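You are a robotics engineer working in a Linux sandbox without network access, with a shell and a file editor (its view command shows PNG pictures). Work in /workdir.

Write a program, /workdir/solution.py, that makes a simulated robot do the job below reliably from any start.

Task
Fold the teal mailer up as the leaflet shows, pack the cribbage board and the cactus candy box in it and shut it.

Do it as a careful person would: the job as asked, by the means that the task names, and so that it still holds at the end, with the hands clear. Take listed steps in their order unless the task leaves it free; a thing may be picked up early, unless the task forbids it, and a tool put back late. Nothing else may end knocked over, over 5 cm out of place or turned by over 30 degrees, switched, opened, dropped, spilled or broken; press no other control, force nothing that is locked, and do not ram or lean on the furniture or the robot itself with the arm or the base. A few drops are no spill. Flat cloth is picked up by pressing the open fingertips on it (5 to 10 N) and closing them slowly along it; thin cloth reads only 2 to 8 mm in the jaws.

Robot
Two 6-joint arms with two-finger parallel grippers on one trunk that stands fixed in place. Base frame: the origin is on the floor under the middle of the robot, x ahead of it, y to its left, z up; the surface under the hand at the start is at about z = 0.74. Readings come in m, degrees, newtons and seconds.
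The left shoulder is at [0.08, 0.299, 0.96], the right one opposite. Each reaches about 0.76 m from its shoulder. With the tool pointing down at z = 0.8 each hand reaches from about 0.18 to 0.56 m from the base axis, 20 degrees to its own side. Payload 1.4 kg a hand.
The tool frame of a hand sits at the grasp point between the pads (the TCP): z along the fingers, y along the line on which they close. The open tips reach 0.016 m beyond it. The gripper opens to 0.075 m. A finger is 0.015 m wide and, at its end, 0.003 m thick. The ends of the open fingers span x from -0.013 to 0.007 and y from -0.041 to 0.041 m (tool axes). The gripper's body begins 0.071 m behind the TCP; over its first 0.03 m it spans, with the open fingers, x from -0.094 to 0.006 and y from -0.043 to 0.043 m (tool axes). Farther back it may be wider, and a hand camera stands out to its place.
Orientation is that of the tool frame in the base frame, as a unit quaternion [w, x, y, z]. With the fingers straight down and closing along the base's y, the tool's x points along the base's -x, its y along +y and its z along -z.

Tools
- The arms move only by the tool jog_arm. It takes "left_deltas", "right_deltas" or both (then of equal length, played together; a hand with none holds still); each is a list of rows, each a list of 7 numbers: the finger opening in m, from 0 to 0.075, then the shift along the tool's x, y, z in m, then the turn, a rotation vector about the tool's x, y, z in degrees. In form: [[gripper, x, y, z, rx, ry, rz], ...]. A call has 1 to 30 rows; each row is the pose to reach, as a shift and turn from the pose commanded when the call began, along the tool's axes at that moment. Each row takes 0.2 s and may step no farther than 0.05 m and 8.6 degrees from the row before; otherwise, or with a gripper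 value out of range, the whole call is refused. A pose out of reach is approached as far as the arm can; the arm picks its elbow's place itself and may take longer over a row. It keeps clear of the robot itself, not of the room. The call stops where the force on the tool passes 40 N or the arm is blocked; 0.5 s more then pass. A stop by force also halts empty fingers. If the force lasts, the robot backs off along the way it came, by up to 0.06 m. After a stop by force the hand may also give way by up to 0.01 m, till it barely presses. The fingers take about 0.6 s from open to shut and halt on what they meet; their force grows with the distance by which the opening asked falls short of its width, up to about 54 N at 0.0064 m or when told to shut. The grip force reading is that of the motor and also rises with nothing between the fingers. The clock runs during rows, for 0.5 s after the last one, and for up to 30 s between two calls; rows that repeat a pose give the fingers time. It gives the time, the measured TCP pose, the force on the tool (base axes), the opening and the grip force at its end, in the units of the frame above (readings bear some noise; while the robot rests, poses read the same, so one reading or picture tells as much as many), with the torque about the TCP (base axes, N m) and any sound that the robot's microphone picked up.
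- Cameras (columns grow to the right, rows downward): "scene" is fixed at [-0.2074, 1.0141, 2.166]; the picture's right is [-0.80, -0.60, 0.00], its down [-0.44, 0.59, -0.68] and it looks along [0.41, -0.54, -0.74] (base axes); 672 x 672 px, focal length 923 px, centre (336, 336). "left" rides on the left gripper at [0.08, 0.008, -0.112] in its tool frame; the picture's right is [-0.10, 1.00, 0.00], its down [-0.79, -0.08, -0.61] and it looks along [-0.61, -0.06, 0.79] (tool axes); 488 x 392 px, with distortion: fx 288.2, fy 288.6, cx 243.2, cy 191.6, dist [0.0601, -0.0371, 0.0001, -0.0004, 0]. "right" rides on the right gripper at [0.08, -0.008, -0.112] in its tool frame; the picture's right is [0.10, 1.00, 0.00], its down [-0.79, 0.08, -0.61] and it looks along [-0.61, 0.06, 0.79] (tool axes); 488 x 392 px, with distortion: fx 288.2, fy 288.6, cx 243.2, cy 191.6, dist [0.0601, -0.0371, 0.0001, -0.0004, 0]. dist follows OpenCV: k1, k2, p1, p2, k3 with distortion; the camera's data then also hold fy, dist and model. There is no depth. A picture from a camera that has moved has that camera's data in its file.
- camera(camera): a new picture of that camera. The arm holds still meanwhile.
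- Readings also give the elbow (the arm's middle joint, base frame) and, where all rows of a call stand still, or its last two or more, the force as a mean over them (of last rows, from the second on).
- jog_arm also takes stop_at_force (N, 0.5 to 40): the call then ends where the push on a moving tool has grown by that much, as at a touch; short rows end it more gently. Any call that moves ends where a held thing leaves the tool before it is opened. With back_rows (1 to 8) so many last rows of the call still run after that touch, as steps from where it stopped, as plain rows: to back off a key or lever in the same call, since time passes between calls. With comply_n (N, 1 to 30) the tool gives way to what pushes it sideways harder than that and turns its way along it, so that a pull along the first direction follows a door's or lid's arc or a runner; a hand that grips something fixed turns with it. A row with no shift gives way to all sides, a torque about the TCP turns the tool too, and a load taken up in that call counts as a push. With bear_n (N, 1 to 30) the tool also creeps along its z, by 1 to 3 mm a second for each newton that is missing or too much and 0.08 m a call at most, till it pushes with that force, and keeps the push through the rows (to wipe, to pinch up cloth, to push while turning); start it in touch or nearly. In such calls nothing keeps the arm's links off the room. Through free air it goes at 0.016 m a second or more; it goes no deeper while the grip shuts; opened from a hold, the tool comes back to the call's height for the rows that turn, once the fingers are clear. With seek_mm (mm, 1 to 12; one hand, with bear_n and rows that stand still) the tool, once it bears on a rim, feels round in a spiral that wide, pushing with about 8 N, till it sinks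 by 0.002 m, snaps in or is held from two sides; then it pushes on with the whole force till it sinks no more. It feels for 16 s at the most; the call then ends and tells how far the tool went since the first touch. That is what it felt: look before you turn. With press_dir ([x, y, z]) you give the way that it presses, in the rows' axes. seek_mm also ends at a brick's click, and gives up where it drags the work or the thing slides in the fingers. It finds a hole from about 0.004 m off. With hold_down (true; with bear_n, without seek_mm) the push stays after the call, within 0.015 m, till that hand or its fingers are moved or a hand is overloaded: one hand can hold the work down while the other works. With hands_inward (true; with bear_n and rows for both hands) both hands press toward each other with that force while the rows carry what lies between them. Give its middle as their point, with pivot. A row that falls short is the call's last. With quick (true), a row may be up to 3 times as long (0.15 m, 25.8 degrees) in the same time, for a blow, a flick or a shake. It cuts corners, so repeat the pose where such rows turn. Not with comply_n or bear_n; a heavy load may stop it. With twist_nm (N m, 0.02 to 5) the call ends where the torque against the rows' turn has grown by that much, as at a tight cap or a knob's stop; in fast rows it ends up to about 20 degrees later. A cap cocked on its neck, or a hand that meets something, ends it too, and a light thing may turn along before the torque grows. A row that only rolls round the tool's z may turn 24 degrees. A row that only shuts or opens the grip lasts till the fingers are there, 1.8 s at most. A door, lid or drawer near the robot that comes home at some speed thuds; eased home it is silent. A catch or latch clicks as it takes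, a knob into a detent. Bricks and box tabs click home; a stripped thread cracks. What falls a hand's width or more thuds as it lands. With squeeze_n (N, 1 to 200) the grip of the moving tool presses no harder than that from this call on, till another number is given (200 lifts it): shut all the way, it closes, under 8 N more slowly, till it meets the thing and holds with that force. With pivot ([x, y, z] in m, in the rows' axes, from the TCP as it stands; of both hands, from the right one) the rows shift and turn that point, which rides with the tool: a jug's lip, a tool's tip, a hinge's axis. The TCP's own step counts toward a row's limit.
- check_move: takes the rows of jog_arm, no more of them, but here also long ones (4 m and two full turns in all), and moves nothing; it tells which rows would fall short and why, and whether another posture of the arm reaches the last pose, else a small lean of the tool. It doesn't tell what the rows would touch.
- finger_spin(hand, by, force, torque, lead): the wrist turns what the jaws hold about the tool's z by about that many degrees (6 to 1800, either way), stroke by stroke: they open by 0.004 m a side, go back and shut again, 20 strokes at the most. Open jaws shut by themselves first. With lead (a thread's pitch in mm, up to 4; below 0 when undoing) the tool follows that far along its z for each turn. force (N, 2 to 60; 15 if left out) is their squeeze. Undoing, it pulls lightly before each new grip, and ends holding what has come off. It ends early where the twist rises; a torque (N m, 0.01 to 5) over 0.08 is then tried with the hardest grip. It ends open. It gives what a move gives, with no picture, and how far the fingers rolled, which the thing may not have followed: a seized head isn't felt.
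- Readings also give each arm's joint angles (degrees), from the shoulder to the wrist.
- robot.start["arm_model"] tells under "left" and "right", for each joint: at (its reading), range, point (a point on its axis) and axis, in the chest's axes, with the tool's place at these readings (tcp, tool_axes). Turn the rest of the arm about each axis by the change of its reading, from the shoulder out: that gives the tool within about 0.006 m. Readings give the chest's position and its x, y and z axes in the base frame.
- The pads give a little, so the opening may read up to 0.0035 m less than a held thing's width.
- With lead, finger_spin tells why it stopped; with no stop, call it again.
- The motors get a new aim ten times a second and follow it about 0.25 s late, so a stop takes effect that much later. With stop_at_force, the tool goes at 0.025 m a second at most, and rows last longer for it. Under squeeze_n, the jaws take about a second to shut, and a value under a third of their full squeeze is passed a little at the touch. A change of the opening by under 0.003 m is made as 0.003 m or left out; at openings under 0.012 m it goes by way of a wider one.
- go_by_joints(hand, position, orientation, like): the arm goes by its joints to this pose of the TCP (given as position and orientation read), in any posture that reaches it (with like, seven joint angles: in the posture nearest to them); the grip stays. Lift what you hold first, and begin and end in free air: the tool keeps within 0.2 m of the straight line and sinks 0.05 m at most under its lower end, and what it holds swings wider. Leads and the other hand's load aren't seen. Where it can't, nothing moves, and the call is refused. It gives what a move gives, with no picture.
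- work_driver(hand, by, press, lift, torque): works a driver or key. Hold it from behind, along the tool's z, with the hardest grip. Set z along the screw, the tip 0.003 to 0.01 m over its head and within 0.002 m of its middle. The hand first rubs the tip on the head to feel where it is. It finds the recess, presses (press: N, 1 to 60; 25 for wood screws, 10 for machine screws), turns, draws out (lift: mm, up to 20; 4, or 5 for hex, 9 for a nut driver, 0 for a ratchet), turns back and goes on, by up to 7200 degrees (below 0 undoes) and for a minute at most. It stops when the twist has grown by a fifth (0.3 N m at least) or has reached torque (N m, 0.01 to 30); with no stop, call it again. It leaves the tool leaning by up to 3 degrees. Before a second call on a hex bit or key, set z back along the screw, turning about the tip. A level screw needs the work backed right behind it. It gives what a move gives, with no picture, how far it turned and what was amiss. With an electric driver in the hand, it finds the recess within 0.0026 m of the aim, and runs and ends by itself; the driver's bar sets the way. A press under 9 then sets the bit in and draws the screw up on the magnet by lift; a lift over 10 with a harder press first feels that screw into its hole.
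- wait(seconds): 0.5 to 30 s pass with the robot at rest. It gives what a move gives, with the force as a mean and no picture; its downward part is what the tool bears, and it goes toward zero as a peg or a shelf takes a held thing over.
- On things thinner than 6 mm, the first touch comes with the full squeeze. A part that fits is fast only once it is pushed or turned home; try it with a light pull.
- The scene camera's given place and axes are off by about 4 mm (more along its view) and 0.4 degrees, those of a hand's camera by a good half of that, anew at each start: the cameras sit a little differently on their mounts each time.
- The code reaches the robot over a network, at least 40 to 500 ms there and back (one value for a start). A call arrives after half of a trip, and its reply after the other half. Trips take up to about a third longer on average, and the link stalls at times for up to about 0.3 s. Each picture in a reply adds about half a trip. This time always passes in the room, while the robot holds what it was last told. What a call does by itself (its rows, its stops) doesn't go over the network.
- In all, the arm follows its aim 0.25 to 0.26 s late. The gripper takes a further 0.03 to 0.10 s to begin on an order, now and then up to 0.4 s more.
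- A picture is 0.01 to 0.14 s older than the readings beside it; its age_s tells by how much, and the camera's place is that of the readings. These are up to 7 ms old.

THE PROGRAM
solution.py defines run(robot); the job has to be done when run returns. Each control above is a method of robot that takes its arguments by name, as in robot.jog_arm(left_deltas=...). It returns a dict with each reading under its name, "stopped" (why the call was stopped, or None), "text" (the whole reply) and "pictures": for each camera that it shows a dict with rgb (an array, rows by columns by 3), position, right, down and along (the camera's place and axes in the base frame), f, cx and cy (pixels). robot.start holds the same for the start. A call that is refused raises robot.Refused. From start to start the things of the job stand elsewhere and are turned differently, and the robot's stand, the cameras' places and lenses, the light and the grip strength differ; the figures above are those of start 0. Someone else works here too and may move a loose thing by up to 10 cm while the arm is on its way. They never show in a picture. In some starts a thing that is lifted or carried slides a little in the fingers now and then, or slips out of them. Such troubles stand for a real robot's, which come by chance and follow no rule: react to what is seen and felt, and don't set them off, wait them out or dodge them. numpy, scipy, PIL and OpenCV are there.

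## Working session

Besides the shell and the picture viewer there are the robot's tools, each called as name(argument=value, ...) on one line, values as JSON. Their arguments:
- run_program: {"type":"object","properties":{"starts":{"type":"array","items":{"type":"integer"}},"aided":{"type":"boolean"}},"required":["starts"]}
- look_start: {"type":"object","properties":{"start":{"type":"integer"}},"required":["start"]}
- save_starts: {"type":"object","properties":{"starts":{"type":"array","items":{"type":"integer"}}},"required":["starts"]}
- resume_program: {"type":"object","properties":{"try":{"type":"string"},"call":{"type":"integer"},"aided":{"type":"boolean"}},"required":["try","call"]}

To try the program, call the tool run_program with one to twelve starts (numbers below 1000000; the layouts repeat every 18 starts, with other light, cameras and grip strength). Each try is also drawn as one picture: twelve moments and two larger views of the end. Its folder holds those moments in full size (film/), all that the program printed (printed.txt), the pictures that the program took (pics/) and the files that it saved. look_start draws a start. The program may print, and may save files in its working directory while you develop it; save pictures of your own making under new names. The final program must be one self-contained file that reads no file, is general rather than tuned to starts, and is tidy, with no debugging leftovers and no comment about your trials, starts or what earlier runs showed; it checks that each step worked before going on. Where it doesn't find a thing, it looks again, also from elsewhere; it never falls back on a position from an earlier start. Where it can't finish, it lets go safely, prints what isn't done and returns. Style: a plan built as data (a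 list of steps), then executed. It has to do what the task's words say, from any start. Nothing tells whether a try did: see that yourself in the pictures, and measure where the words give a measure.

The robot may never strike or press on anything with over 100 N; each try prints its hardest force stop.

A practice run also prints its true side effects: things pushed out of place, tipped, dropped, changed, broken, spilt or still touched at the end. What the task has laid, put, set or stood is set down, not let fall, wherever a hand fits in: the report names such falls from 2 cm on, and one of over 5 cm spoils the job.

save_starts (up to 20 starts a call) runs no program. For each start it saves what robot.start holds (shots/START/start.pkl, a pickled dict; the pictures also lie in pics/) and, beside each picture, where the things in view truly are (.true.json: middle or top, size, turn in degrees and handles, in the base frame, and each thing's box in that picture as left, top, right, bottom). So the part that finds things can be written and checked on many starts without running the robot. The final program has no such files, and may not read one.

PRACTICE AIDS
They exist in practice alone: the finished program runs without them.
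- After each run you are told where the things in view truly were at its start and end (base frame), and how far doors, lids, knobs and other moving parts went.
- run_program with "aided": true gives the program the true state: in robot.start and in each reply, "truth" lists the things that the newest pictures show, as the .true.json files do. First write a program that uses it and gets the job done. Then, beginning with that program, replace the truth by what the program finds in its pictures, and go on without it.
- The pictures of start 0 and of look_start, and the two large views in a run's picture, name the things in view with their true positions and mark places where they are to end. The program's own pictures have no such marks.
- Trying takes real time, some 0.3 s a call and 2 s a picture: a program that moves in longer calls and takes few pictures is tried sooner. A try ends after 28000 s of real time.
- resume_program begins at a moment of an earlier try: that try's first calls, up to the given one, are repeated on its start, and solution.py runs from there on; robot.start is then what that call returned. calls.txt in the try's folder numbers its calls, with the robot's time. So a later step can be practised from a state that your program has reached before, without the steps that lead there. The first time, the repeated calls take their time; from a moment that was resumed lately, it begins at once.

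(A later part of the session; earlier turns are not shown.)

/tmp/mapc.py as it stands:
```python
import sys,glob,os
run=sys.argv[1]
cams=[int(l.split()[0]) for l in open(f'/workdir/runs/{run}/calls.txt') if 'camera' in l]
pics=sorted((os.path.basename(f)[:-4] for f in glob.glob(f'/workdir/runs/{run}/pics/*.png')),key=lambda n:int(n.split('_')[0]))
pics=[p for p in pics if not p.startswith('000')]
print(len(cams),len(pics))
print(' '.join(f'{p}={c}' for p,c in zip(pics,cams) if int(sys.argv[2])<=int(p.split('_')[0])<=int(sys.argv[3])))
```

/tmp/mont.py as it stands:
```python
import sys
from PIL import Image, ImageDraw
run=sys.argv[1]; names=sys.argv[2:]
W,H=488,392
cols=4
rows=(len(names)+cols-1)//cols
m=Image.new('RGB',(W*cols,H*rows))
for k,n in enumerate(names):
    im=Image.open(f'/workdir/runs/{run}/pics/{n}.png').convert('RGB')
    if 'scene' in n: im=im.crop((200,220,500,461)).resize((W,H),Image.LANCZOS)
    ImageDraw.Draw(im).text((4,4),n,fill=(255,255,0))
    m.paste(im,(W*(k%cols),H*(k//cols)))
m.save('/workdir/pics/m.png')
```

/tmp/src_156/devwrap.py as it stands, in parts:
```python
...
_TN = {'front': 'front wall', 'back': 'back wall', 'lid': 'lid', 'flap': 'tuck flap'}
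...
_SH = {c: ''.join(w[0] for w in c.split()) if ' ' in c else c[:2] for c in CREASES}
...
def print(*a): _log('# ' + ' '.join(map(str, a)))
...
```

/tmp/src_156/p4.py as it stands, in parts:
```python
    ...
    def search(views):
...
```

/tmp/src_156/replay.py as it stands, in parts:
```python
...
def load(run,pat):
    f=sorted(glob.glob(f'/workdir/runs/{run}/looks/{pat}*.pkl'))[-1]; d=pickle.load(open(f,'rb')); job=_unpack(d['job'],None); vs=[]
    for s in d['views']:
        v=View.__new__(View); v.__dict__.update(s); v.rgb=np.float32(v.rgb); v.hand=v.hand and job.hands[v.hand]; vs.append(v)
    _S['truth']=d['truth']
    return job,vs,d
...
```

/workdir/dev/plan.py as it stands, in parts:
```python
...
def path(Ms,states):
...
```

```bash
cd /workdir; ./sm 157; for s in 121 100 229; do echo "--- $s"; grep -E "^==|TROUBLE|ITEM" runs/157_start$s/log.txt | sed -n '/pack the crib/,$p' | cut -c1-130; done; echo; grep -E "^==|TROUBLE|! " runs/157_start134/log.txt | cut -c1-200 | tail -45
```

```text
157_start100 t=1394 real=1433 cpu=166 fmai0 pcba17 [!28 a move was stopped: stopped in row 4 (left hand): the held thing left ] [r!37 the cribbage board is not in the hand] +52 +74 [!87 a move was stopped: stopped in row 7 (right hand): the held thing left] [r!102 the candy box is not in the hand] +117 sbip139 +162 +183 lfw202 +237 sbip264 lfw285 +320 +347 +371 +395 rfw417 mfwsu439 rbw466 mbwsu509 fRbe536 fRfe575 rRsw601 <click684> pRt697 fLbe720 fLfe771 rLsw797 <click843> pLt854 pcb891 ccb922 b930 pcb949 ccb980 fLw1005 fRw1042 btf1093 sl1135 E1175
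157_start121 t=1164 real=1217 cpu=147 fmai0 pcba17 +33 +55 sbip77 +100 lfw119 +154 +176 +203 +225 +247 +269 rfw291 mfwsu313 rbw340 mbwsu383 fRbe412 fRfe451 rRsw477 <click550> pRt563 fLbe586 fLfe637 rLsw663 <click709> pLt722 b757 pcb761 ccb792 b815 +817 b820 b825 [!827 the mailer is not where it was] +842 pcb847 ccb878 fLw903 fRw940 btf991 sl1033 E1073
157_start134 t=1830 real=2008 cpu=189 fmai0 pcba17 +39 sbip61 lfw84 +119 +141 [!149 a move was stopped: stopped in row 1 (left hand): the force on the too] +164 +192 rfw214 mfwsu236 rbw263 mbwsu306 fRbe333 fRfe372 rRsw398 <click471> pRt484 fLbe507 fLfe558 rLsw584 pLt665 wLtiis708 pLt774 wLtiis817 pLt895 wLtiis924 pLt990 wLtiis1033 pLt1099 wLtiis1142 pLt1220 wLtiis1249 E1327
157_start229 t=1327 real=1466 cpu=167 fmai0 b3 b17 pcba17 +33 [!52 a move was stopped: stopped in row 2 (left hand): the force on the too] [r!61 the cribbage board is not in the hand] +76 sbip98 +121 lfw140 +175 +197 +224 +246 sbip273 lfw294 +324 +351 +373 +397 [!405 a move was stopped: stopped in row 2 (left hand): the force on the too] +420 +448 rfw470 mfwsu492 rbw519 mbwsu562 fRbe589 fRfe628 rRsw654 <click747> pRt760 fLbe783 fLfe834 rLsw860 <click904> pLt915 b941 b952 pcb956 ccb987 b995 pcb1014 b1030 ccb1047 fLw1072 fRw1109 btf1160 sl1202 E1244
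--- 121
== pack the cribbage board | call 761 t=755 real=803 cpu=81 chk=91 | box[322 42 -82] err[1 -0 -0] fr=90 ba=89 lfe=90 lbe=90 lo=90 
  764 ITEM cribb 1v [332 409 -0] err[1 -0 -0]
  792 ITEM cribb 1v [321 21 -82] err[2 -1 0]
== centre the cribbage board | call 792 t=787 real=827 cpu=85 chk=94 | box[322 43 -82] err[7 1 -0] fr=90 ba=89 lfe=90 lbe=90 lo=90
  797 ITEM cribb 1v [323 22 -81] err[4 -0 1]
  817 ITEM cribb 1v [322 63 -90] err[-55 32 -24]
== centre the cribbage board | call 817 t=827 real=855 cpu=92 chk=97 | box[318 42 -82] err[-50 7 -16] fr=90 ba=89 lfe=90 lbe=90 lo
  822 ITEM cribb 1v [320 63 -86] err[-57 32 -20]
  TROUBLE the mailer is not where it was
== centre the cribbage board | call 842 t=854 real=880 cpu=100 chk=99 | box[369 35 -66] err[1 -0 -0] fr=90 ba=89 lfe=90 lbe=90 lo=
  847 ITEM cribb 1v [380 31 -66] err[3 0 0]
== pack the candy box | call 847 t=867 real=888 cpu=102 chk=101 | box[375 36 -66] err[7 1 -0] fr=90 ba=89 fl=-3 lfe=90 lbe=90 lo=9
  850 ITEM candy 1v [331 -409 30] err[-1 -3 -0]
  878 ITEM candy 1v [357 62 114] err[1 1 1]
== centre the candy box | call 878 t=896 real=910 cpu=104 chk=104 | box[372 37 -67] err[4 2 -1] fr=90 ba=89 lfe=90 lbe=90 lo=90 lt
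  883 ITEM candy 1v [359 61 113] err[3 0 0]
  903 ITEM candy 1v [378 39 113] err[4 -0 0]
== fold the lid's left wing in | call 903 t=936 real=939 cpu=111 chk=107 | box[375 35 -66] err[7 0 -0] fr=90 ba=89 lfe=90 lbe=90 l
== fold the lid's right wing in | call 940 t=986 real=1008 cpu=119 chk=119 | box[322 80 -113] err[-0 -0 1] fr=89 ba=89 lfe=90 lbe=
== bend the tuck flap | call 991 t=1049 real=1101 cpu=131 chk=134 | box[338 -77 -68] err[-2 1 0] fr=89 ba=90 li=-3 lfe=90 lbe=89 l
== shut the lid | call 1033 t=1111 real=1166 cpu=138 chk=137 | box[373 45 -91] err[3 0 0] fr=90 ba=90 li=11(8) fl=61(64) lfe=90 lb
== END | call 1073 t=1164 real=1217 cpu=147 chk=144 | box[354 54 -89] err[1 -0 -0] fr=90 ba=92 li=91 fl=87 lfe=89 lbe=89 lo=89 lt=
--- 100
== pack the cribbage board | call 891 t=989 real=1002 cpu=110 chk=149 | box[328 42 -86] err[2 1 0] fr=90 ba=89 lfe=90 lbe=90 lo=89
  894 ITEM cribb 1v [327 415 -155] err[-2 6 -1]
  922 ITEM cribb 1v [324 19 96] err[1 1 1]
== centre the cribbage board | call 922 t=1024 real=1026 cpu=112 chk=152 | box[323 42 -85] err[2 2 0] fr=90 ba=88 li=2 lfe=90 lbe=
  927 ITEM cribb 1v [325 20 96] err[2 2 1]
  949 ITEM cribb 1v [329 44 95] err[2 4 -1]
== pack the candy box | call 949 t=1070 real=1060 cpu=121 chk=157 | box[328 44 -85] err[7 4 0] fr=89 ba=88 li=5(-0) fl=-3(-0) lfe=
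  952 ITEM candy 1v [299 -410 179] err[1 0 -0]
  980 ITEM candy 1v [316 73 -86] err[0 3 0]
== centre the candy box | call 980 t=1103 real=1087 cpu=123 chk=160 | box[319 43 -85] err[1 4 0] fr=89 ba=89 lfe=90 lbe=90 lo=90 l
  985 ITEM candy 1v [317 73 -85] err[1 3 1]
  1005 ITEM candy 1v [329 41 -86] err[1 2 -0]
== fold the lid's left wing in | call 1005 t=1147 real=1117 cpu=129 chk=165 | box[324 43 -85] err[6 4 -0] fr=89 ba=89 li=3(-0) fl=
== fold the lid's right wing in | call 1042 t=1201 real=1197 cpu=139 chk=179 | box[326 75 -109] err[-1 3 1] fr=89 ba=89 lfe=90 lbe
== bend the tuck flap | call 1093 t=1271 real=1300 cpu=149 chk=198 | box[333 -81 -65] err[0 2 0] fr=89 ba=90 li=-2 lfe=90 lbe=90 l
== shut the lid | call 1135 t=1337 real=1376 cpu=157 chk=204 | box[370 46 -92] err[1 4 0] fr=89 ba=90 li=8 fl=64(67) lfe=90 lbe=90
== END | call 1175 t=1394 real=1433 cpu=166 chk=213 | box[363 50 -92] err[1 3 -0] fr=89 ba=93 li=91 fl=88 lfe=90 lbe=90 lo=89 lt=8
--- 229
== pack the cribbage board | call 956 t=948 real=1020 cpu=108 chk=126 | box[327 58 -78] err[-4 -9 -0] fr=90 ba=89 lfe=90 lbe=90 lo
  959 ITEM cribb 1v [336 407 31] err[-1 -6 -0]
  987 ITEM cribb 1v [328 36 -79] err[-4 -9 0]
== centre the cribbage board | call 987 t=980 real=1046 cpu=112 chk=129 | box[323 58 -78] err[-3 -8 0] fr=90 ba=89 li=2 lfe=90 lbe
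  992 ITEM cribb 1v [330 37 -78] err[-2 -8 1]
  1014 ITEM cribb 1v [331 54 -79] err[-2 -6 0]
== pack the candy box | call 1014 t=1025 real=1081 cpu=121 chk=133 | box[329 61 -79] err[1 -5 0] fr=90 ba=89 li=3(-2) lfe=90 lbe=9
  1017 ITEM candy 1v [327 -412 29] err[-8 -10 -1]
  1047 ITEM candy 1v [312 84 103] err[-5 -6 1]
== centre the candy box | call 1047 t=1056 real=1111 cpu=125 chk=137 | box[320 59 -79] err[-2 -6 -1] fr=90 ba=88 li=3(-0) lfe=90 l
  1052 ITEM candy 1v [314 84 103] err[-3 -6 1]
  1072 ITEM candy 1v [328 60 101] err[-2 -7 -1]
== fold the lid's left wing in | call 1072 t=1095 real=1139 cpu=131 chk=140 | box[324 59 -78] err[2 -5 0] fr=90 ba=88 li=4(-0) fl=
== fold the lid's right wing in | call 1109 t=1145 real=1223 cpu=140 chk=155 | box[322 74 -114] err[-5 -8 -1] fr=89 ba=88 lfe=90 l
== bend the tuck flap | call 1160 t=1210 real=1329 cpu=151 chk=173 | box[336 -81 -68] err[-5 -9 0] fr=89 ba=89 lfe=90 lbe=90 lo=90
== shut the lid | call 1202 t=1274 real=1407 cpu=158 chk=178 | box[373 46 -91] err[-3 -9 -0] fr=89 ba=89 li=12(7) fl=61(65) lfe=90
== END | call 1244 t=1327 real=1466 cpu=167 chk=187 | box[354 54 -89] err[-4 -10 -0] fr=89 ba=93 li=90 fl=86(89) lfe=90 lbe=90 lo=

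== find the mailer and the items | call 0 t=0 real=0 cpu=1 chk=0 | box[0 0 0] err[-293 -74 88] 
== put the cribbage board aside | call 17 t=21 real=19 cpu=6 chk=2 | box[291 76 -88] err[-2 2 -0] 
== put the candy box aside | call 39 t=52 real=37 cpu=9 chk=5 | box[291 76 -88] err[-2 2 -0] 
== slide the blank into place | call 61 t=77 real=53 cpu=11 chk=9 | box[291 76 -88] err[-2 2 -0] 
== lift the front wall | call 84 t=105 real=76 cpu=14 chk=13 | box[401 111 -66] err[-2 0 -1] 
== lift the front wall | call 119 t=146 real=107 cpu=16 chk=19 | box[414 116 -66] err[-1 1 0] fr=7
== lift the front wall | call 141 t=171 real=127 cpu=17 chk=23 | box[418 118 -66] err[-0 1 0] fr=22
    ! {'stopped': 'stopped in row 1 (left hand): the force on the tool passed its limit at 40 N (the readings are from after the stop); the commanded pose is now the measured one', 'stopped in row 1 (
  TROUBLE a move was stopped: stopped in row 1 (left hand): the force on the tool passed its limit at 40 N (the readings are from after the stop); the commanded pose is now the measured one
== lift the front wall | call 164 t=195 real=147 cpu=21 chk=26 | box[419 118 -66] err[-1 -0 -0] fr=22
== lift the front wall | call 192 t=232 real=177 cpu=22 chk=32 | box[422 119 -66] err[-1 -0 -0] fr=35
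== raise the front wall | call 214 t=257 real=200 cpu=24 chk=37 | box[423 118 -66] err[-1 0 -0] fr=44
== make the front wall stay up | call 236 t=283 real=225 cpu=25 chk=41 | box[435 122 -66] err[-1 1 -0] fr=60
== raise the back wall | call 263 t=332 real=269 cpu=29 chk=47 | box[357 88 -64] err[-1 1 -0] fr=84
== make the back wall stay up | call 306 t=404 real=328 cpu=34 chk=56 | box[367 80 -67] err[-0 -1 -0] fr=83 ba=50
== fold the right back ear in | call 333 t=453 real=370 cpu=38 chk=61 | box[381 19 -90] err[-0 0 -0] fr=83 ba=81 rfe=-2
== fold the right front ear in | call 372 t=517 real=431 cpu=44 chk=73 | box[344 -43 -101] err[-2 -1 -0] fr=87 ba=70 rbe=88
== roll the right side wall over | call 398 t=563 real=488 cpu=52 chk=84 | box[374 -25 -81] err[-2 -1 0] fr=88 ba=70 rfe=95 rbe=88
    ! {'stopped': 'stopped in row 7 (right hand): the held thing left the tool; the commanded pose is now the measured one', 'stopped in row 7 (right hand)': 'the held thing left the tool; the command
    ! {'stopped': 'stopped in row 4 (right hand): the held thing left the tool; the commanded pose is now the measured one', 'stopped in row 4 (right hand)': 'the held thing left the tool; the command
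    ! {'heard': 'click'}
== press the right tab home | call 484 t=670 real=594 cpu=60 chk=104 | box[389 58 -97] err[-5 0 -0] fr=88 ba=88(90) li=4(0) rfe=90 rbe=90 ro=90 rt=88(83) ri=91(96)
== fold the left back ear in | call 507 t=703 real=630 cpu=62 chk=110 | box[388 60 -99] err[-3 1 0] fr=88 ba=88 li=3(0) lbe=2 rfe=90 rbe=90 ro=90 rt=88(92) ri=91(87)
== fold the left front ear in | call 558 t=776 real=712 cpu=69 chk=126 | box[384 45 -92] err[-3 -1 -0] fr=88 ba=89 li=2 lbe=87 rfe=90 rbe=90 ro=89 rt=88(92) ri=91(87)
== roll the left side wall over | call 584 t=817 real=764 cpu=75 chk=135 | box[378 49 -101] err[-4 -1 0] fr=88 ba=89 li=2 lfe=87 lbe=87 rfe=90 rbe=90 ro=89 rt=88(92) ri=91(87)
    ! {'stopped': 'stopped in row 5 (left hand): the held thing left the tool; the commanded pose is now the measured one', 'stopped in row 5 (left hand)': 'the held thing left the tool; the commanded
    ! {'stopped': 'stopped in row 3 (left hand): the held thing left the tool; the commanded pose is now the measured one', 'stopped in row 3 (left hand)': 'the held thing left the tool; the commanded
== press the left tab home | call 665 t=924 real=911 cpu=85 chk=163 | box[375 33 -94] err[-4 -3 0] fr=89 ba=89 fl=4(0) lfe=87(90) lbe=87(90) lo=89 lt=108(92) li=105(87) lw=3(1) rfe=90 rbe=90 ro=89 rt=
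== work the left tab into its slot | call 708 t=986 real=966 cpu=98 chk=173 | box[333 37 -85] err[-5 -0 -1] fr=89 ba=89 lfe=87 lbe=83(90) lo=89 lt=75(92) li=105(87) rfe=90 rbe=90 ro=90 rt=87(92) ri=91
== press the left tab home | call 774 t=1075 real=1079 cpu=105 chk=193 | box[377 29 -95] err[-4 -2 -1] fr=89 ba=89 lfe=87(90) lbe=83(89) lo=89 lt=88(92) li=105(88) lw=3 rfe=90 rbe=90 ro=90 rt=87(92) r
== work the left tab into its slot | call 817 t=1138 real=1133 cpu=117 chk=204 | box[342 30 -85] err[-4 -2 -0] fr=89 ba=89 li=2 lfe=87(90) lbe=83(89) lo=89 lt=75(93) li=105(86) rfe=90 rbe=90 ro=90 rt=
== press the left tab home | call 895 t=1240 real=1265 cpu=123 chk=228 | box[376 30 -95] err[-4 -3 -1] fr=89 ba=89 lfe=87(90) lbe=83(89) lo=89 lt=92 li=105(88) rfe=90 rbe=90 ro=90 rt=87(91) ri=91(88)
== work the left tab into its slot | call 924 t=1284 real=1305 cpu=133 chk=235 | box[357 44 -89] err[-5 -1 0] fr=89 ba=89 li=2 lfe=87(90) lbe=83(89) lo=89 lt=75(93) li=105(87) rfe=90 rbe=90 ro=90 rt=8
== press the left tab home | call 990 t=1373 real=1441 cpu=140 chk=260 | box[379 29 -95] err[-4 -3 -1] fr=89 ba=89 lfe=87(90) lbe=83(89) lo=89 lt=90 li=105(87) lw=2 rfe=90 rbe=90 ro=90 rt=87(91) ri=91
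== work the left tab into its slot | call 1033 t=1435 real=1503 cpu=152 chk=272 | box[336 30 -85] err[-4 -2 -0] fr=89 ba=89 li=2 lfe=87(90) lbe=83(89) lo=89 lt=75(92) li=105(87) rfe=90 rbe=90 ro=90 rt
== press the left tab home | call 1099 t=1524 real=1644 cpu=158 chk=299 | box[375 28 -95] err[-4 -3 -1] fr=89 ba=89 lfe=87(90) lbe=83(89) lo=89 lt=90 li=105(87) lw=2 rfe=90 rbe=90 ro=90 rt=87(91) ri=9
== work the left tab into its slot | call 1142 t=1584 real=1699 cpu=169 chk=309 | box[341 33 -85] err[-4 -2 -0] fr=89 ba=89 li=2 lfe=87 lbe=83(89) lo=90 lt=75(93) li=105(86) rfe=90 rbe=90 ro=90 rt=87(
== press the left tab home | call 1220 t=1685 real=1833 cpu=175 chk=334 | box[377 30 -95] err[-4 -4 -1] fr=89 ba=89 lfe=87 lbe=83(89) lo=89 lt=91 li=105(87) rfe=90 rbe=90 ro=90 rt=87(90) ri=91
== work the left tab into its slot | call 1249 t=1729 real=1872 cpu=183 chk=341 | box[359 43 -89] err[-4 -2 0] fr=89 ba=89 li=2(-0) lfe=87 lbe=83(89) lo=89 lt=75(93) li=105(87) rfe=90 rbe=90 ro=90 rt=
== END | call 1327 t=1830 real=2008 cpu=189 chk=365 | box[379 29 -95] err[-3 -4 -1] fr=89 ba=89 lfe=87 lbe=83(89) lo=89 lt=92 li=105(88) lw=2 rfe=90 rbe=90 ro=90 rt=87(90) ri=91
```

```bash
cd /workdir; W=230 ./lg 157_start134 600 712; grep -n -i -E "click|heard" runs/157_start134/calls.txt | head; echo; W=200 ./lg 157_start121 797 818
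```

```text
600 raise_flat_side |r[42 -48 -2] e[3 -2 0] F[3 -1 5] g2.4/58 M[379 33 -93 0] lo=9 li=4
602 raise_flat_side |l[-78 -5 106] e[0 0 0] F[-2 1 0] lt=7
604 LOOK l 145/186 l[-4 -8 2] box[375 30 -94] err[-4 -3 0] fr=88 ba=89 lfe=87(90) lbe=87(90) lt=7 li=5 rt=88(92) ri=91(87)
606 raise_flat_side |l[-67 -12 108] e[3 -1 3] F[-1 -1 2] g50.2/0 lt=21 li=13
608 raise_flat_side |l[-45 -12 71] e[1 -1 -1] F[-2 0 2] g50.2/0 lt=77
609 LOOK l 111/160 l[1 -1 1] box[376 31 -94] err[-3 -2 0] fr=88 ba=89 lfe=87(90) lbe=87(90) lt=83(77) li=6(12) rt=87(92) ri=91(87)
611 roll_side |l[-40 -13 53] e[1 2 0] F[-1 -1 3] g50.2/1 lt=99
613 roll_side |l[-38 -8 32] e[1 0 -1] F[-1 -1 2] g50.2/0 li=32
615 roll_side |l[-41 -6 18] e[-2 -3 -2] F[0 0 1] g50.2/0 li=44
617 roll_side |l[-74 -5 16] e[0 -2 -4] F[0 0 0] g32.7/1 li=57
618 LOOK l 45/50 l[2 0 -1] box[377 33 -94] err[-2 0 0] fr=88 ba=89 lfe=87(90) lbe=87(90) lt=85(99) li=68(57) rt=87(92) ri=91(87)
  ! {'stopped': 'stopped in row 5 (left hand): the held thing left the tool; the commanded pose is now the measured one', 'stopped in row 5 (left hand)': 'the held thing left the tool; the commanded pose is now the measured one'}
622 roll_side |l[-80 -5 17] e[1 -2 -3] F[0 1 -3] g16.5/5 lt=74 li=98
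  ! {'stopped': 'stopped in row 3 (left hand): the held thing left the tool; the commanded pose is now the measured one', 'stopped in row 3 (left hand)': 'the held thing left the tool; the commanded pose is now the measured one'}
626 rock_side |l[-84 -2 24] e[0 1 4] F[0 1 0] g13.5/0 lt=80
628 rock_side |l[-85 -2 24] e[-1 1 4] F[-1 0 -1] g9.5/4 
630 rock_side |l[-85 -5 5] e[0 -2 -1] F[-1 -1 10] g9.5/3 lt=89 li=92
632 rock_side |l[-84 -3 6] e[0 -1 0] F[-1 -1 0] g9.5/4 
634 rock_side |l[-83 -1 22] e[1 2 2] F[-1 0 -1] g13.5/0 
636 rock_side |l[-84 -1 22] e[0 2 2] F[-1 1 -2] g9.5/4 
638 rock_side |l[-85 -3 5] e[0 0 -1] F[-1 2 8] g9.5/3 lt=92 li=88
640 rock_side |l[-84 -1 6] e[0 2 0] F[-1 -1 1] g9.5/4 
642 rock_side |l[-84 -2 21] e[0 1 1] F[0 0 0] g13.5/0 
644 rock_side |l[-84 -2 21] e[0 1 1] F[-1 0 -2] g9.5/3 
646 rock_side |l[-85 -4 5] e[-1 -1 -1] F[-2 0 9] g9.5/4 M[379 36 -93 0] 
648 rock_side |l[-85 -3 6] e[0 0 0] F[0 0 0] g9.5/3 
650 rock_side |l[-84 -1 21] e[0 2 1] F[0 0 -1] g13.5/0 
652 rock_side |l[-85 -1 21] e[-1 2 1] F[0 1 -2] g9.5/4 
654 rock_side |l[-85 -4 5] e[-1 -1 -1] F[-1 0 9] g9.5/3 
656 rock_side |l[-85 -2 6] e[-1 1 0] F[-3 -1 1] g9.5/4 
658 rock_side |l[-92 -2 6] e[-7 1 0] F[-3 -2 5] g26.2/0 
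660 rock_side |l[-85 -25 115] e[0 -1 0] F[0 1 0] g26.5/0 
663 LOOK lrs 203/246 l[1 1 0] r[0 1 1] box[375 33 -94] err[-4 -3 0] fr=89 ba=89 fl=4(0) lfe=87(89) lbe=87(90) lt=108(92) li=105(87) lw=3(1) rt=87(92) ri=91(88)
  inspect lo90>89 lt75>75 li105>105 180/230 | lo52>52 lt50>50 li62>62 166/259 | lo20>17 lt3>3 li3>3 178/291
665 rest |l[-271 -104 192] e[0 0 1] F[0 0 1] g26.5/0 
== press the left tab home | call 665 t=924 real=911 cpu=85 chk=163 | box[375 33 -94] err[-4 -3 0] fr=89 ba=89 fl=4(0) lfe=87(90) lbe=87(90) lt=108(92) li=105(87) lw=3(1) rt=87(92) ri=91(88)
  place [350 20 -90] usual (350, 20, -90) strain 0.00
667 carry |r[38 -51 0] e[0 -1 0] F[2 -1 3] g2.4/58 
669 carry |r[52 -69 1] e[-3 3 1] F[-1 1 2] g2.4/58 M[357 26 -89 1] 
670 LOOK r 75/78 r[3 -4 -1] box[354 24 -90] err[-3 -2 -1] fr=89 ba=89 fl=4(0) lfe=87(89) lbe=87(90) lt=111(92) li=105(87) lw=4(1) rt=87(92) ri=91(88)
672 let_go |r[38 -52 0] e[-3 3 1] F[-1 2 2] g2.4/58 
674 let_go |r[39 -55 -1] e[-2 0 1] F[0 1 0] g29.4/0 
676 let_go |r[81 -57 53] e[1 -2 -3] F[1 -1 -1] g29.4/0 
677 LOOK r 85/123 r[0 -1 1] box[355 24 -90] err[-1 -1 -1] fr=89 ba=89 fl=4(0) lfe=87 lbe=87(90) lo=94(90) lt=111(92) li=105(87) rt=87(92) ri=91(88) rw=2
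679 rest |r[334 -91 158] e[0 -1 1] F[0 1 -1] g29.4/0 
681 press_tab |l[-79 -1 105] e[1 -1 0] F[1 0 1] 
684 LOOK lrs 370/424 l[1 3 0] r[0 0 0] box[352 25 -89] err[-4 0 0] fr=89 ba=89 lfe=87 lbe=83(90) lt=75(92) li=105(87) rt=87(92) ri=91(88)
  inspect lo90>90 lt75>75 li105>105 370/424 | lo52>74 lt50>50 li62>62 342/402 | lo20>20 lt3>3 li3>3 314/461
686 press_tab |l[-80 0 79] e[0 0 -1] F[0 0 0] 
688 press_tab |l[-80 -1 68] e[0 -1 0] F[0 0 1] 
690 press_tab |l[-81 -4 65] e[-1 -4 -3] F[0 -1 17] 
692 press_tab |l[-78 -1 111] e[2 -1 1] F[0 -1 -1] M[347 32 -87 0] 
695 LOOK lrs 360/450 l[6 12 0] r[4 -4 0] box[343 31 -87] err[-4 -1 0] fr=89 ba=89 li=2 lfe=87 lbe=83(90) lt=75(92) li=105(87) rt=87(92) ri=91(88)
  inspect lo90>89 lt75>75 li105>105 361/449 | lo52>74 lt50>51 li62>62 335/422 | lo20>20 lt3>3 li3>3 309/474
697 press_tab |l[-82 -1 81] e[-2 -1 1] F[1 1 1] 
699 press_tab |l[-81 1 69] e[-1 1 1] F[0 1 1] 
701 press_tab |l[-82 -2 65] e[-2 -2 -3] F[0 1 20] 
703 press_tab |l[-80 0 110] e[0 0 0] F[-1 0 -1] M[338 37 -84 0] 
706 LOOK lrs 345/442 l[6 13 0] r[3 -7 0] box[333 37 -85] err[-5 0 -1] fr=89 ba=89 lfe=87 lbe=83(90) lt=75(92) li=105(87) rt=87(92) ri=91(88)
  inspect lo90>89 lt75>75 li105>105 345/442 | lo52>74 lt50>50 li62>62 314/417 | lo20>20 lt3>3 li3>3 286/462
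708 rest |l[-276 -17 191] e[0 0 0] F[0 -1 0] 
== work the left tab into its slot | call 708 t=986 real=966 cpu=98 chk=173 | box[333 37 -85] err[-5 0 -1] fr=89 ba=89 lfe=87 lbe=83(90) lt=75(92) li=105(87) rt=87(92) ri=91(88)
  free strain 0.00
710 take_hold |r[78 -54 93] e[1 -1 -2] F[0 0 0] g29.4/0 
711 LOOK r 85/117 r[0 0 1] box[333 38 -84] err[-5 1 0] fr=89 ba=89 li=2(-0) lfe=87 lbe=83(90) lo=92 lt=77(92) li=105(87) rt=87(92) ri=91(88)

797 rest |l[-269 5 189] e[0 -1 -1] F[0 1 0] 
797 ITEM cribb 1v [323 22 -81] err[4 0 1]
  free strain 0.00
799 centre |r[20 5 99] e[-1 -1 -2] F[0 -1 1] 
800 LOOK r 29/49 r[0 4 0] box[318 42 -82] err[3 0 0] fr=90 ba=89 lt=88(95) li=91(84) rt=87(92) ri=91(87) rw=2
802 centre |r[20 6 32] e[-1 0 -1] F[0 0 0] 
804 centre |r[23 1 19] e[3 -5 -1] F[-1 -1 4] 
806 centre |r[4 7 20] e[1 1 0] F[2 -1 3] 
808 centre |r[4 8 20] e[1 2 1] F[1 1 1] 
810 centre |r[6 6 97] e[3 0 -2] F[0 0 -1] 
812 rest |r[344 -75 190] e[-1 0 0] F[1 0 1] M[368 35 -66 0] 
814 look_in |l[0 -27 184] e[1 0 1] F[2 1 0] 
815 LOOK l BAD 10/123 l[0 0 0] box[318 42 -82] err[-50 7 -16] fr=90 ba=89 lt=88(95) li=91(84) rt=87(92) ri=91(87) rw=2
817 rest |l[-269 5 190] e[0 -2 0] F[0 1 1] 
817 ITEM cribb 1v [322 63 -90] err[-55 32 -24]
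== centre the cribbage board | call 817 t=827 real=855 cpu=92 chk=97 | box[318 42 -82] err[-50 7 -16] fr=90 ba=89 lt=88(95) li=91(84) rt=87(92) ri=91(87) rw=2
```

```bash
cd /workdir; cat /tmp/gs.py | head -30; grep -n "sounds" src/p*.py; sed -n '/    def call/,/^    def [a-z_]*(.*:$/p' src/p3.py | head -40; sed -n 636,641p runs/157_start134/calls.txt | cut -c1-300; python3 /tmp/mapc.py 157_start134 0 999 | tail -c 1500
```

```text
import sys,re
exec(open('/workdir/src/replay.py').read())
def cks(run,step):
    for l in open(f'/workdir/runs/{run}/log.txt'):
        if l.startswith('== '+step):
            n=int(re.search(r'call (\d+)',l).group(1)); t=float(re.search(r't=(\d+)',l).group(1))
            for f in glob.glob('/workdir/ck2/*.pkl'):
                if abs(float(os.path.basename(f).split('_')[0])-t)<1:
                    d=pickle.load(open(f,'rb'))
                    if d['n']==n: yield _unpack(d,None); break
if __name__=='__main__':
  for run in '138_start100 138_start103 138_start104 138_start114 138_start115 138_start116 139_start118 139_start121 139_start122 139_start132 139_start134 139_start152 142_start208 142_start217'.split():
    for job in cks(run,'make the back wall stay up'):
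        hand,grip=job.left,ear_grip(-1)
        a=job.angles['back']; ang=np.clip(a+6,58,90)
        aw=lambda b: frame(grip.at(ang)[:3,:3],apply(grip.at(a),-b*Z))
        new=[[(hand,grip.at(90),-5*Z)],[(hand,aw(65),NO_FORCE)],[(hand,grip.at(ang),NO_FORCE)]]
        def mm(box):
            r=[hand.solve(box@p) for p in (aw(65),aw(10),grip.at(ang))]
            return np.round([hand.joint_margin(q)-m for q,m in r])
        p=job.best_place((350,20,-90),new,[(0,-HALF_WIDTH)])
        print(run,place_of(job.box),round(a),'old %.2f new %.2f'%(job.strain(job.box,grip_stages(hand,grip)),job.strain(job.box,new)),mm(job.box),'at 347',mm(lying(347,15,-90)),'best',p,'%.2f'%job.strain(lying(*p),new),mm(lying(*p)))
src/p3.py:378:        self.robot, self.reading, self.sounds = robot, robot.start, ''
src/p3.py:406:        self.sounds += reply.get('heard', '')
src/p4.py:843:        if 'click' in hand.job.sounds:
src/p4.py:863:    hand.contact, job.sounds = np.zeros(3), ''
src/p4.py:910:    if 'click' in job.sounds:
src/p4.py:911:        job.sounds, ears = '', {f'{hand.name} {wall} ear': 90 for wall in ('front', 'back')}
    def call(self, tool, **arguments):
        try:
            reply = getattr(self.robot, tool)(**arguments)
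        except self.robot.Refused as refusal:
            raise Trouble(f'refused: {refusal}') from refusal
        self.reading = {**self.reading, **reply}
        self.sounds += reply.get('heard', '')
        return reply

    def wait(self, seconds):
636 880.9 s jog_arm
637 881.3 s check_move
638 884.6 s jog_arm
639 885.0 s check_move
640 886.9 s jog_arm
641 887.3 s check_move
=192 243_left=213 244_right=214 267_left=235 268_right=236 272_left=239 285_left=252 297_left=262 298_right=263 304_right=268 318_right=281 319_left=282 340_right=302 341_left=303 342_scene=304 347_left=309 361_left=322 372_left=332 373_right=333 378_left=338 392_left=351 397_right=356 410_right=368 411_left=369 412_scene=370 419_left=377 424_right=382 437_right=394 438_left=395 439_scene=396 446_left=403 453_left=410 459_left=415 472_left=428 477_right=433 489_right=444 490_right=445 495_right=450 506_right=461 528_right=482 533_right=487 542_right=496 552_right=505 559_left=512 566_left=519 572_right=524 585_right=537 590_left=542 603_left=554 604_right=555 605_scene=556 612_right=563 617_left=568 630_left=580 631_right=581 632_scene=582 639_right=589 644_left=594 653_left=603 654_left=604 659_left=609 669_left=618 713_left=661 714_right=662 715_scene=663 722_right=670 729_right=677 734_left=682 735_right=683 736_scene=684 745_left=693 746_right=694 747_scene=695 756_left=704 757_right=705 758_scene=706 763_right=711 776_right=724 781_left=729 823_left=770 824_right=771 825_scene=772 832_right=779 839_right=786 844_left=791 845_right=792 846_scene=793 855_left=802 856_right=803 857_scene=804 866_left=813 867_right=814 868_scene=815 873_right=820 886_right=833 891_left=838 933_left=879 934_right=880 935_scene=881 952_left=898 953_right=899 954_scene=900 963_left=909 964_right=910 965_scene=911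 974_left=920 975_right=921 976_scene=922 981_right=927 994_right=940 999_left=945
```

```bash
cd /workdir; cat > /tmp/tr.py <<'E'
import sys,re,glob,os,pickle
exec(open('/workdir/src/replay.py').read())
idx={}
for f in glob.glob('/workdir/ck2/*.pkl'): idx.setdefault(round(float(os.path.basename(f).split('_')[0])),[]).append(f)
def tr(run,step):
    for l in open(f'/workdir/runs/{run}/log.txt'):
        if l.startswith('== '+step):
            n=int(re.search(r'call (\d+)',l).group(1)); t=int(re.search(r't=(\d+)',l).group(1))
            for f in idx.get(t,[])+idx.get(t-1,[])+idx.get(t+1,[]):
                d=pickle.load(open(f,'rb'))
                if d['n']==n:
                    T=d['truth']; print(run,step[:18].ljust(18),n,' '.join(f"{_SH[c]}={T['teal mailer '+nm]['now']:.1f}" for c,nm in _TN.items() if 'teal mailer '+nm in T and c not in ('lid','flap') and 'wing' not in c)); break
for run in '157_start134 157_start121 157_start100 157_start229 139_start134 139_start152 139_start122 138_start103 138_start104 138_start114 138_start115 138_start116'.split():
    for step in ('press the left tab','pack the crib'): tr(run,step)
E
python3 /tmp/tr.py 2>&1 | cut -c1-200; python3 /tmp/mont.py 157_start134 734_left 745_left 747_scene 735_right
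```

```text
157_start134 press the left tab 665 fr=90.3 ba=90.3 lfe=89.5 lbe=89.5 lo=89.6 lt=92.4 li=86.9 rfe=89.4 rbe=89.5 ro=89.6 rt=91.7 ri=87.7
157_start134 press the left tab 774 fr=90.7 ba=90.1 lfe=89.5 lbe=89.4 lo=89.6 lt=91.8 li=87.6 rfe=89.4 rbe=89.5 ro=89.6 rt=91.5 ri=87.9
157_start134 press the left tab 895 fr=90.9 ba=90.1 lfe=89.5 lbe=89.4 lo=89.6 lt=91.8 li=87.6 rfe=89.4 rbe=89.5 ro=89.6 rt=91.2 ri=88.2
157_start134 press the left tab 990 fr=90.8 ba=90.0 lfe=89.5 lbe=89.4 lo=89.6 lt=92.2 li=87.1 rfe=89.4 rbe=89.5 ro=89.6 rt=91.0 ri=88.3
157_start134 press the left tab 1099 fr=91.2 ba=90.0 lfe=89.5 lbe=89.4 lo=89.6 lt=91.9 li=87.4 rfe=89.4 rbe=89.5 ro=89.6 rt=90.7 ri=88.7
157_start134 press the left tab 1220 fr=90.9 ba=90.0 lfe=89.5 lbe=89.4 lo=89.6 lt=92.5 li=86.8 rfe=89.4 rbe=89.5 ro=89.6 rt=90.3 ri=89.0
157_start121 press the left tab 722 fr=90.3 ba=90.1 lfe=89.5 lbe=89.5 lo=89.6 lt=83.8 li=95.5 rfe=89.4 rbe=89.4 ro=89.6 rt=91.7 ri=87.7
157_start121 pack the crib      761 fr=90.2 ba=90.1 lfe=89.4 lbe=89.4 lo=89.6 lt=94.9 li=84.4 rfe=89.5 rbe=89.4 ro=89.6 rt=91.6 ri=87.7
157_start100 press the left tab 854 fr=90.1 ba=89.6 lfe=89.4 lbe=89.4 lo=89.6 lt=85.1 li=94.2 rfe=89.4 rbe=89.4 ro=89.6 rt=91.1 ri=88.2
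157_start100 pack the crib      891 fr=90.1 ba=89.6 lfe=89.5 lbe=89.4 lo=89.6 lt=94.8 li=84.5 rfe=89.4 rbe=89.4 ro=89.6 rt=91.1 ri=88.2
157_start229 press the left tab 915 fr=90.4 ba=89.6 lfe=89.5 lbe=89.4 lo=89.6 lt=85.0 li=94.3 rfe=89.4 rbe=89.4 ro=89.6 rt=91.6 ri=87.8
157_start229 pack the crib      956 fr=90.3 ba=89.7 lfe=89.4 lbe=89.4 lo=89.6 lt=94.9 li=84.4 rfe=89.4 rbe=89.4 ro=89.6 rt=91.6 ri=87.8
139_start134 press the left tab 697 fr=90.5 ba=90.3 lfe=89.5 lbe=89.5 lo=89.6 lt=84.9 li=94.4 rfe=89.4 rbe=89.5 ro=89.6 rt=91.3 ri=88.0
139_start134 pack the crib      734 fr=90.3 ba=90.3 lfe=89.5 lbe=89.5 lo=89.6 lt=94.7 li=84.7 rfe=89.4 rbe=89.5 ro=89.6 rt=91.3 ri=88.0
139_start152 press the left tab 635 fr=90.7 ba=90.4 lfe=89.5 lbe=89.5 lo=89.7 lt=78.7 li=100.6 rfe=89.4 rbe=89.5 ro=89.6 rt=90.3 ri=89.1
139_start152 pack the crib      674 fr=90.5 ba=90.3 lfe=89.5 lbe=89.4 lo=89.6 lt=91.9 li=87.5 rfe=89.5 rbe=89.5 ro=89.6 rt=90.2 ri=89.1
138_start103 press the left tab 889 fr=90.3 ba=90.4 lfe=89.5 lbe=89.5 lo=89.6 lt=82.0 li=97.3 rfe=89.4 rbe=89.5 ro=89.6 rt=94.3 ri=85.0
138_start103 pack the crib      928 fr=90.0 ba=90.4 lfe=89.4 lbe=89.4 lo=89.6 lt=94.9 li=84.4 rfe=89.5 rbe=89.5 ro=89.6 rt=94.2 ri=85.2
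138_start104 press the left tab 790 fr=90.5 ba=90.3 lfe=89.5 lbe=89.9 lo=89.6 lt=82.3 li=96.9 rfe=89.4 rbe=89.5 ro=89.6 rt=91.5 ri=87.8
138_start104 pack the crib      827 fr=90.4 ba=90.3 lfe=89.5 lbe=89.5 lo=89.6 lt=94.8 li=84.6 rfe=89.5 rbe=89.5 ro=89.6 rt=91.5 ri=87.9
138_start114 press the left tab 685 fr=90.0 ba=89.4 lfe=89.4 lbe=89.4 lo=89.6 lt=83.7 li=95.6 rfe=89.4 rbe=89.5 ro=89.6 rt=93.6 ri=85.7
138_start114 pack the crib      722 fr=90.0 ba=89.4 lfe=89.4 lbe=89.4 lo=89.6 lt=91.7 li=87.7 rfe=89.4 rbe=89.5 ro=89.6 rt=93.6 ri=85.7
138_start115 press the left tab 668 fr=90.4 ba=90.4 lfe=89.5 lbe=90.0 lo=89.6 lt=82.9 li=96.4 rfe=89.4 rbe=89.5 ro=89.6 rt=90.8 ri=88.5
138_start115 pack the crib      705 fr=90.3 ba=90.4 lfe=89.5 lbe=89.5 lo=89.6 lt=92.5 li=86.8 rfe=89.4 rbe=89.5 ro=89.6 rt=90.8 ri=88.6
138_start116 press the left tab 980 fr=90.2 ba=90.4 lfe=89.4 lbe=89.5 lo=89.6 lt=86.7 li=92.6 rfe=89.4 rbe=89.5 ro=89.6 rt=90.8 ri=88.6
138_start116 pack the crib      1017 fr=90.2 ba=90.4 lfe=89.5 lbe=89.5 lo=89.6 lt=93.4 li=85.9 rfe=89.4 rbe=89.5 ro=89.6 rt=90.8 ri=88.6
```

View /workdir/pics/m.png

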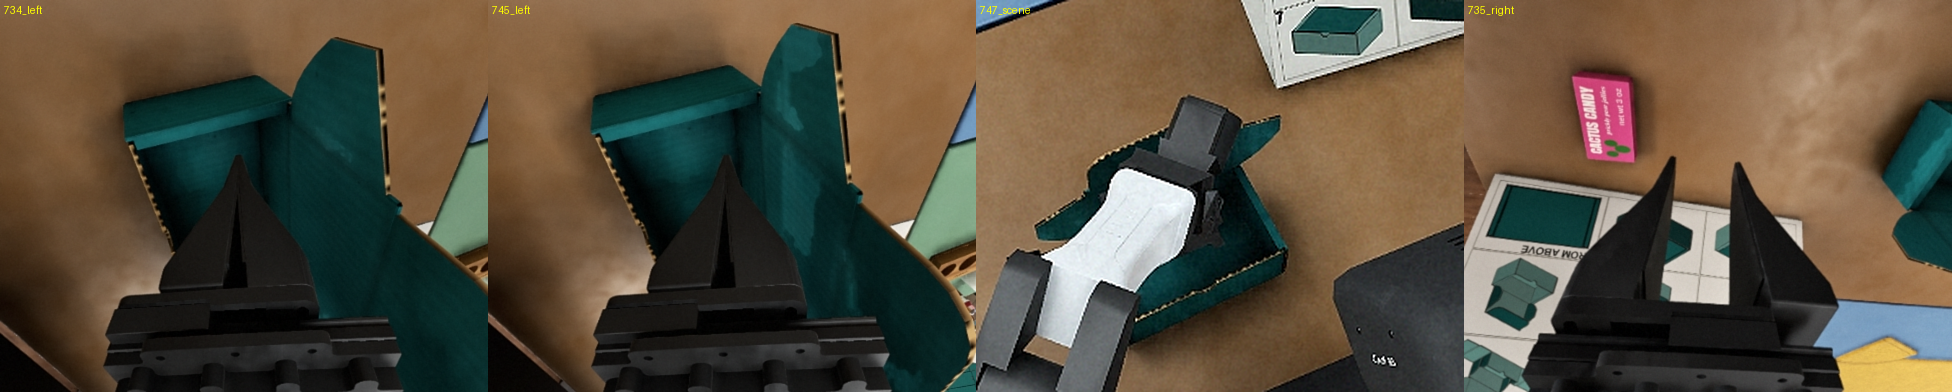

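```bash
cd /workdir; grep -l "into its slot" runs/1[0-9][0-9]_*/log.txt runs/1[45]*/printed.txt 2>/dev/null; for f in $(grep -l "into its slot" runs/1[0-9][0-9]_*/log.txt); do echo $f; grep -E "^== (work|press) |heard" $f | sed -E 's/real=.*\| box\[[^]]*\] err\[[^]]*\]//' | cut -c1-190 | head -8; done; grep -n "def side_states" -A12 src/p4.py; grep -n "def side_now" -A5 src/p4.py;  grep -n "def look_at_side" -A8 src/p4.py
```

```text
runs/114_start11/log.txt
runs/115_start19/log.txt
runs/115_start20/log.txt
runs/115_start23/log.txt
runs/115_start30/log.txt
runs/132_start100/log.txt
runs/157_start134/log.txt
runs/141_start208/printed.txt
runs/152_start228/printed.txt
runs/114_start11/log.txt
== press the right tab home | call 682 t=749  fr=89 ba=88 li=2 lfe=91 lbe=83(90) lo=90 lt=58(70) li=105(108) rfe=90 rbe=90 ro=90 rt=87 ri=91
== work the left tab into its slot | call 696 t=767  fr=89 ba=88 lfe=91 lbe=83(90) lo=90 lt=58(70) li=105(108) rfe=90 rbe=90 ro=89 rt=87(91) ri=91
== press the left tab home | call 732 t=806  fr=89 ba=87 li=3(-0) lfe=91 lbe=83(90) lo=89 lt=87(78) li=105(101) rfe=90 rbe=90 ro=89 rt=87(91) ri=91 rw=2
    ! {'heard': 'click'}
runs/115_start19/log.txt
== press the right tab home | call 650 t=678  fr=81 ba=88 li=3 lfe=-2 lbe=-5 rfe=91 rbe=99(86) ro=90 rt=83(70) ri=112(108) rw=2(-0)
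== press the right tab home | call 711 t=739  fr=81 ba=87 li=3(0) lfe=-3 lbe=-3 lw=2 rfe=93(90) rbe=99(89) ro=90 rt=84(74) ri=111(105)
    ! {'heard': 'click'}
== press the left tab home | call 860 t=900  fr=89 ba=88 li=3 lfe=88 lbe=78(90) lo=88 lt=95(70) li=105(108) rfe=90 rbe=90 ro=89 rt=87(92) ri=91(87) rw=3(-0)
== work the left tab into its slot | call 894 t=942  fr=89 ba=88 li=2 lfe=88 lbe=83(90) lo=90 lt=67(70) li=105 rfe=90 rbe=90 ro=89 rt=87(92) ri=91(87)
== press the left tab home | call 930 t=978  fr=89 ba=88 li=3(0) lfe=88 lbe=83(90) lo=89 lt=86(79) li=105(100) rfe=90 rbe=90 ro=90 rt=87(92) ri=91(87)
    ! {'heard': 'click'}
runs/115_start20/log.txt
== press the right tab home | call 433 t=524  fr=81 ba=87 li=2(-0) lbe=5 rfe=91 rbe=86(90) ro=88 rt=77(70) ri=105(108)
== work the right tab into its slot | call 453 t=554  fr=83 ba=88 lbe=5 rfe=90(87) rbe=82(90) ro=89 rt=75(70) ri=105(64)
== press the right tab home | call 521 t=636  fr=82 ba=89 li=2(-0) lbe=-3 rfe=90 rbe=81(89) ro=90 rt=79(75) ri=105
    ! {'heard': 'click'}
== press the left tab home | call 668 t=816  fr=89 ba=90 fl=3(-0) lfe=90 lbe=88 lo=90 lt=85(70) li=105(109) lw=2 rfe=90 rbe=90 ro=89 rt=87(90) ri=91
== work the left tab into its slot | call 702 t=858  fr=89 ba=89 lfe=90 lbe=88 lo=90 lt=75(70) li=105 rfe=90 rbe=90 ro=90 rt=87(90) ri=91
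== press the left tab home | call 738 t=901  fr=89 ba=89 fl=3(-0) lfe=90 lbe=88 lo=89 lt=86(78) li=105(101) lw=2 rfe=90 rbe=90 ro=90 rt=87(90) ri=91
    ! {'heard': 'click'}
runs/115_start23/log.txt
== press the right tab home | call 595 t=635  fr=80 ba=88 li=3(0) rfe=90 rbe=89 ro=89 rt=78 ri=105(102) rw=2
    ! {'heard': 'click'}
== press the left tab home | call 744 t=804  fr=89 ba=89 lfe=86(90) lbe=83(90) lo=90 lt=88(70) li=105 rfe=90 rbe=90 ro=89 rt=88(94) ri=91(85)
== work the left tab into its slot | call 778 t=840  fr=89 ba=89 lfe=83(90) lbe=83(90) lo=90 lt=75(70) li=105 rfe=90 rbe=90 ro=89 rt=88(94) ri=91(85)
== press the left tab home | call 814 t=880  fr=89 ba=89 lfe=83(90) lbe=83(90) lo=90 lt=90(78) li=105(101) rfe=90 rbe=90 ro=89 rt=88(94) ri=91(85)
    ! {'heard': 'click'}
runs/115_start30/log.txt
== press the right tab home | call 420 t=473  fr=80 ba=87 li=2 lbe=6 rfe=99(90) rbe=89 ro=89 rt=83(70) ri=110 rw=4(1)
== work the right tab into its slot | call 440 t=501  fr=82 ba=87 li=2(-0) lbe=6 rfe=92(89) rbe=89 ro=90 rt=75(70) ri=105
== press the right tab home | call 508 t=577  fr=80(82) ba=88 lfe=-2 lbe=-6 rfe=97(90) rbe=81(89) ro=90 rt=84(75) ri=108(104) rw=4(1)
    ! {'heard': 'click'}
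== press the left tab home | call 657 t=745  fr=89 ba=88 li=2(-0) lfe=90 lbe=82(90) lo=90 lt=91(80) li=105(100) rfe=90 rbe=90 ro=89 rt=87(90) ri=91 rw=3(0)
    ! {'heard': 'click'}
runs/132_start100/log.txt
== work the right tab into its slot | call 502 t=587  fr=83 ba=88 fl=-2 lbe=1(8) rfe=97(90) rbe=88 ro=88 rt=85(79) ri=68(102)
== work the right tab into its slot | call 533 t=616  fr=81 ba=87 rfe=98(89) rbe=88 ro=91 rt=98(80) ri=71(99) rw=3(0)
    ! {'heard': 'click'}
== press the right tab home | call 569 t=658  fr=87 ba=88 lbe=-3 rfe=90 rbe=90 ro=89 rt=88(80) ri=91(99)
== press the left tab home | call 725 t=843  fr=88 ba=88 li=2(-0) lfe=91 lbe=81(90) lo=90 lt=103(80) li=105(100) rfe=90 rbe=90 ro=89 rt=88(91) ri=91(88) rw=2
    ! {'heard': 'click'}
runs/157_start134/log.txt
    ! {'heard': 'click'}
== press the right tab home | call 484 t=670  fr=88 ba=88(90) li=4(0) rfe=90 rbe=90 ro=90 rt=88(83) ri=91(96)
== press the left tab home | call 665 t=924  fr=89 ba=89 fl=4(0) lfe=87(90) lbe=87(90) lo=89 lt=108(92) li=105(87) lw=3(1) rfe=90 rbe=90 ro=89 rt=87(92) ri=91(88)
== work the left tab into its slot | call 708 t=986  fr=89 ba=89 lfe=87 lbe=83(90) lo=89 lt=75(92) li=105(87) rfe=90 rbe=90 ro=90 rt=87(92) ri=91(88)
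== press the left tab home | call 774 t=1075  fr=89 ba=89 lfe=87(90) lbe=83(89) lo=89 lt=88(92) li=105(88) lw=3 rfe=90 rbe=90 ro=90 rt=87(92) ri=91(88)
== work the left tab into its slot | call 817 t=1138  fr=89 ba=89 li=2 lfe=87(90) lbe=83(89) lo=89 lt=75(93) li=105(86) rfe=90 rbe=90 ro=90 rt=87(91) ri=91(88)
== press the left tab home | call 895 t=1240  fr=89 ba=89 lfe=87(90) lbe=83(89) lo=89 lt=92 li=105(88) rfe=90 rbe=90 ro=90 rt=87(91) ri=91(88)
== work the left tab into its slot | call 924 t=1284  fr=89 ba=89 li=2 lfe=87(90) lbe=83(89) lo=89 lt=75(93) li=105(87) rfe=90 rbe=90 ro=90 rt=87(91) ri=91(88)
742:def side_states(hand):
743-    """How a side flap can be after it has been rolled: with its tab in the slot, sprung back, or fallen."""
744-    return [side_angles(hand, *state) for state in
745-            (((90, 3), (75, 10), (105, 10)), ((52, 10), (50, 10), (62, 12)), ((20, 12), (3, 5), (3, 5)))]
746-
747-
748-def expect_side(hand, *beliefs):
749-    for crease, belief in side_angles(hand, *beliefs).items():
750-        hand.job.estimate.expect(crease, *belief)
751-
752-
753-def look_at_side(hand, *beliefs):
754-    expect_side(hand, *beliefs)
738:def side_now(hand):
739-    return [hand.job.angles[crease] for crease in side_angles(hand, 0, 0, 0)]
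740-
741-
742-def side_states(hand):
743-    """How a side flap can be after it has been rolled: with its tab in the slot, sprung back, or fallen."""
753:def look_at_side(hand, *beliefs):
754-    expect_side(hand, *beliefs)
755-    hand.job.estimate.move_box(5, 3)
756-    hand.look()
757-
758-
759-def under_side(hand, x, z):
760-    return touch((hand.side * x, 4, z), hand.aim(270, -52, 0), -Z)
761-
```

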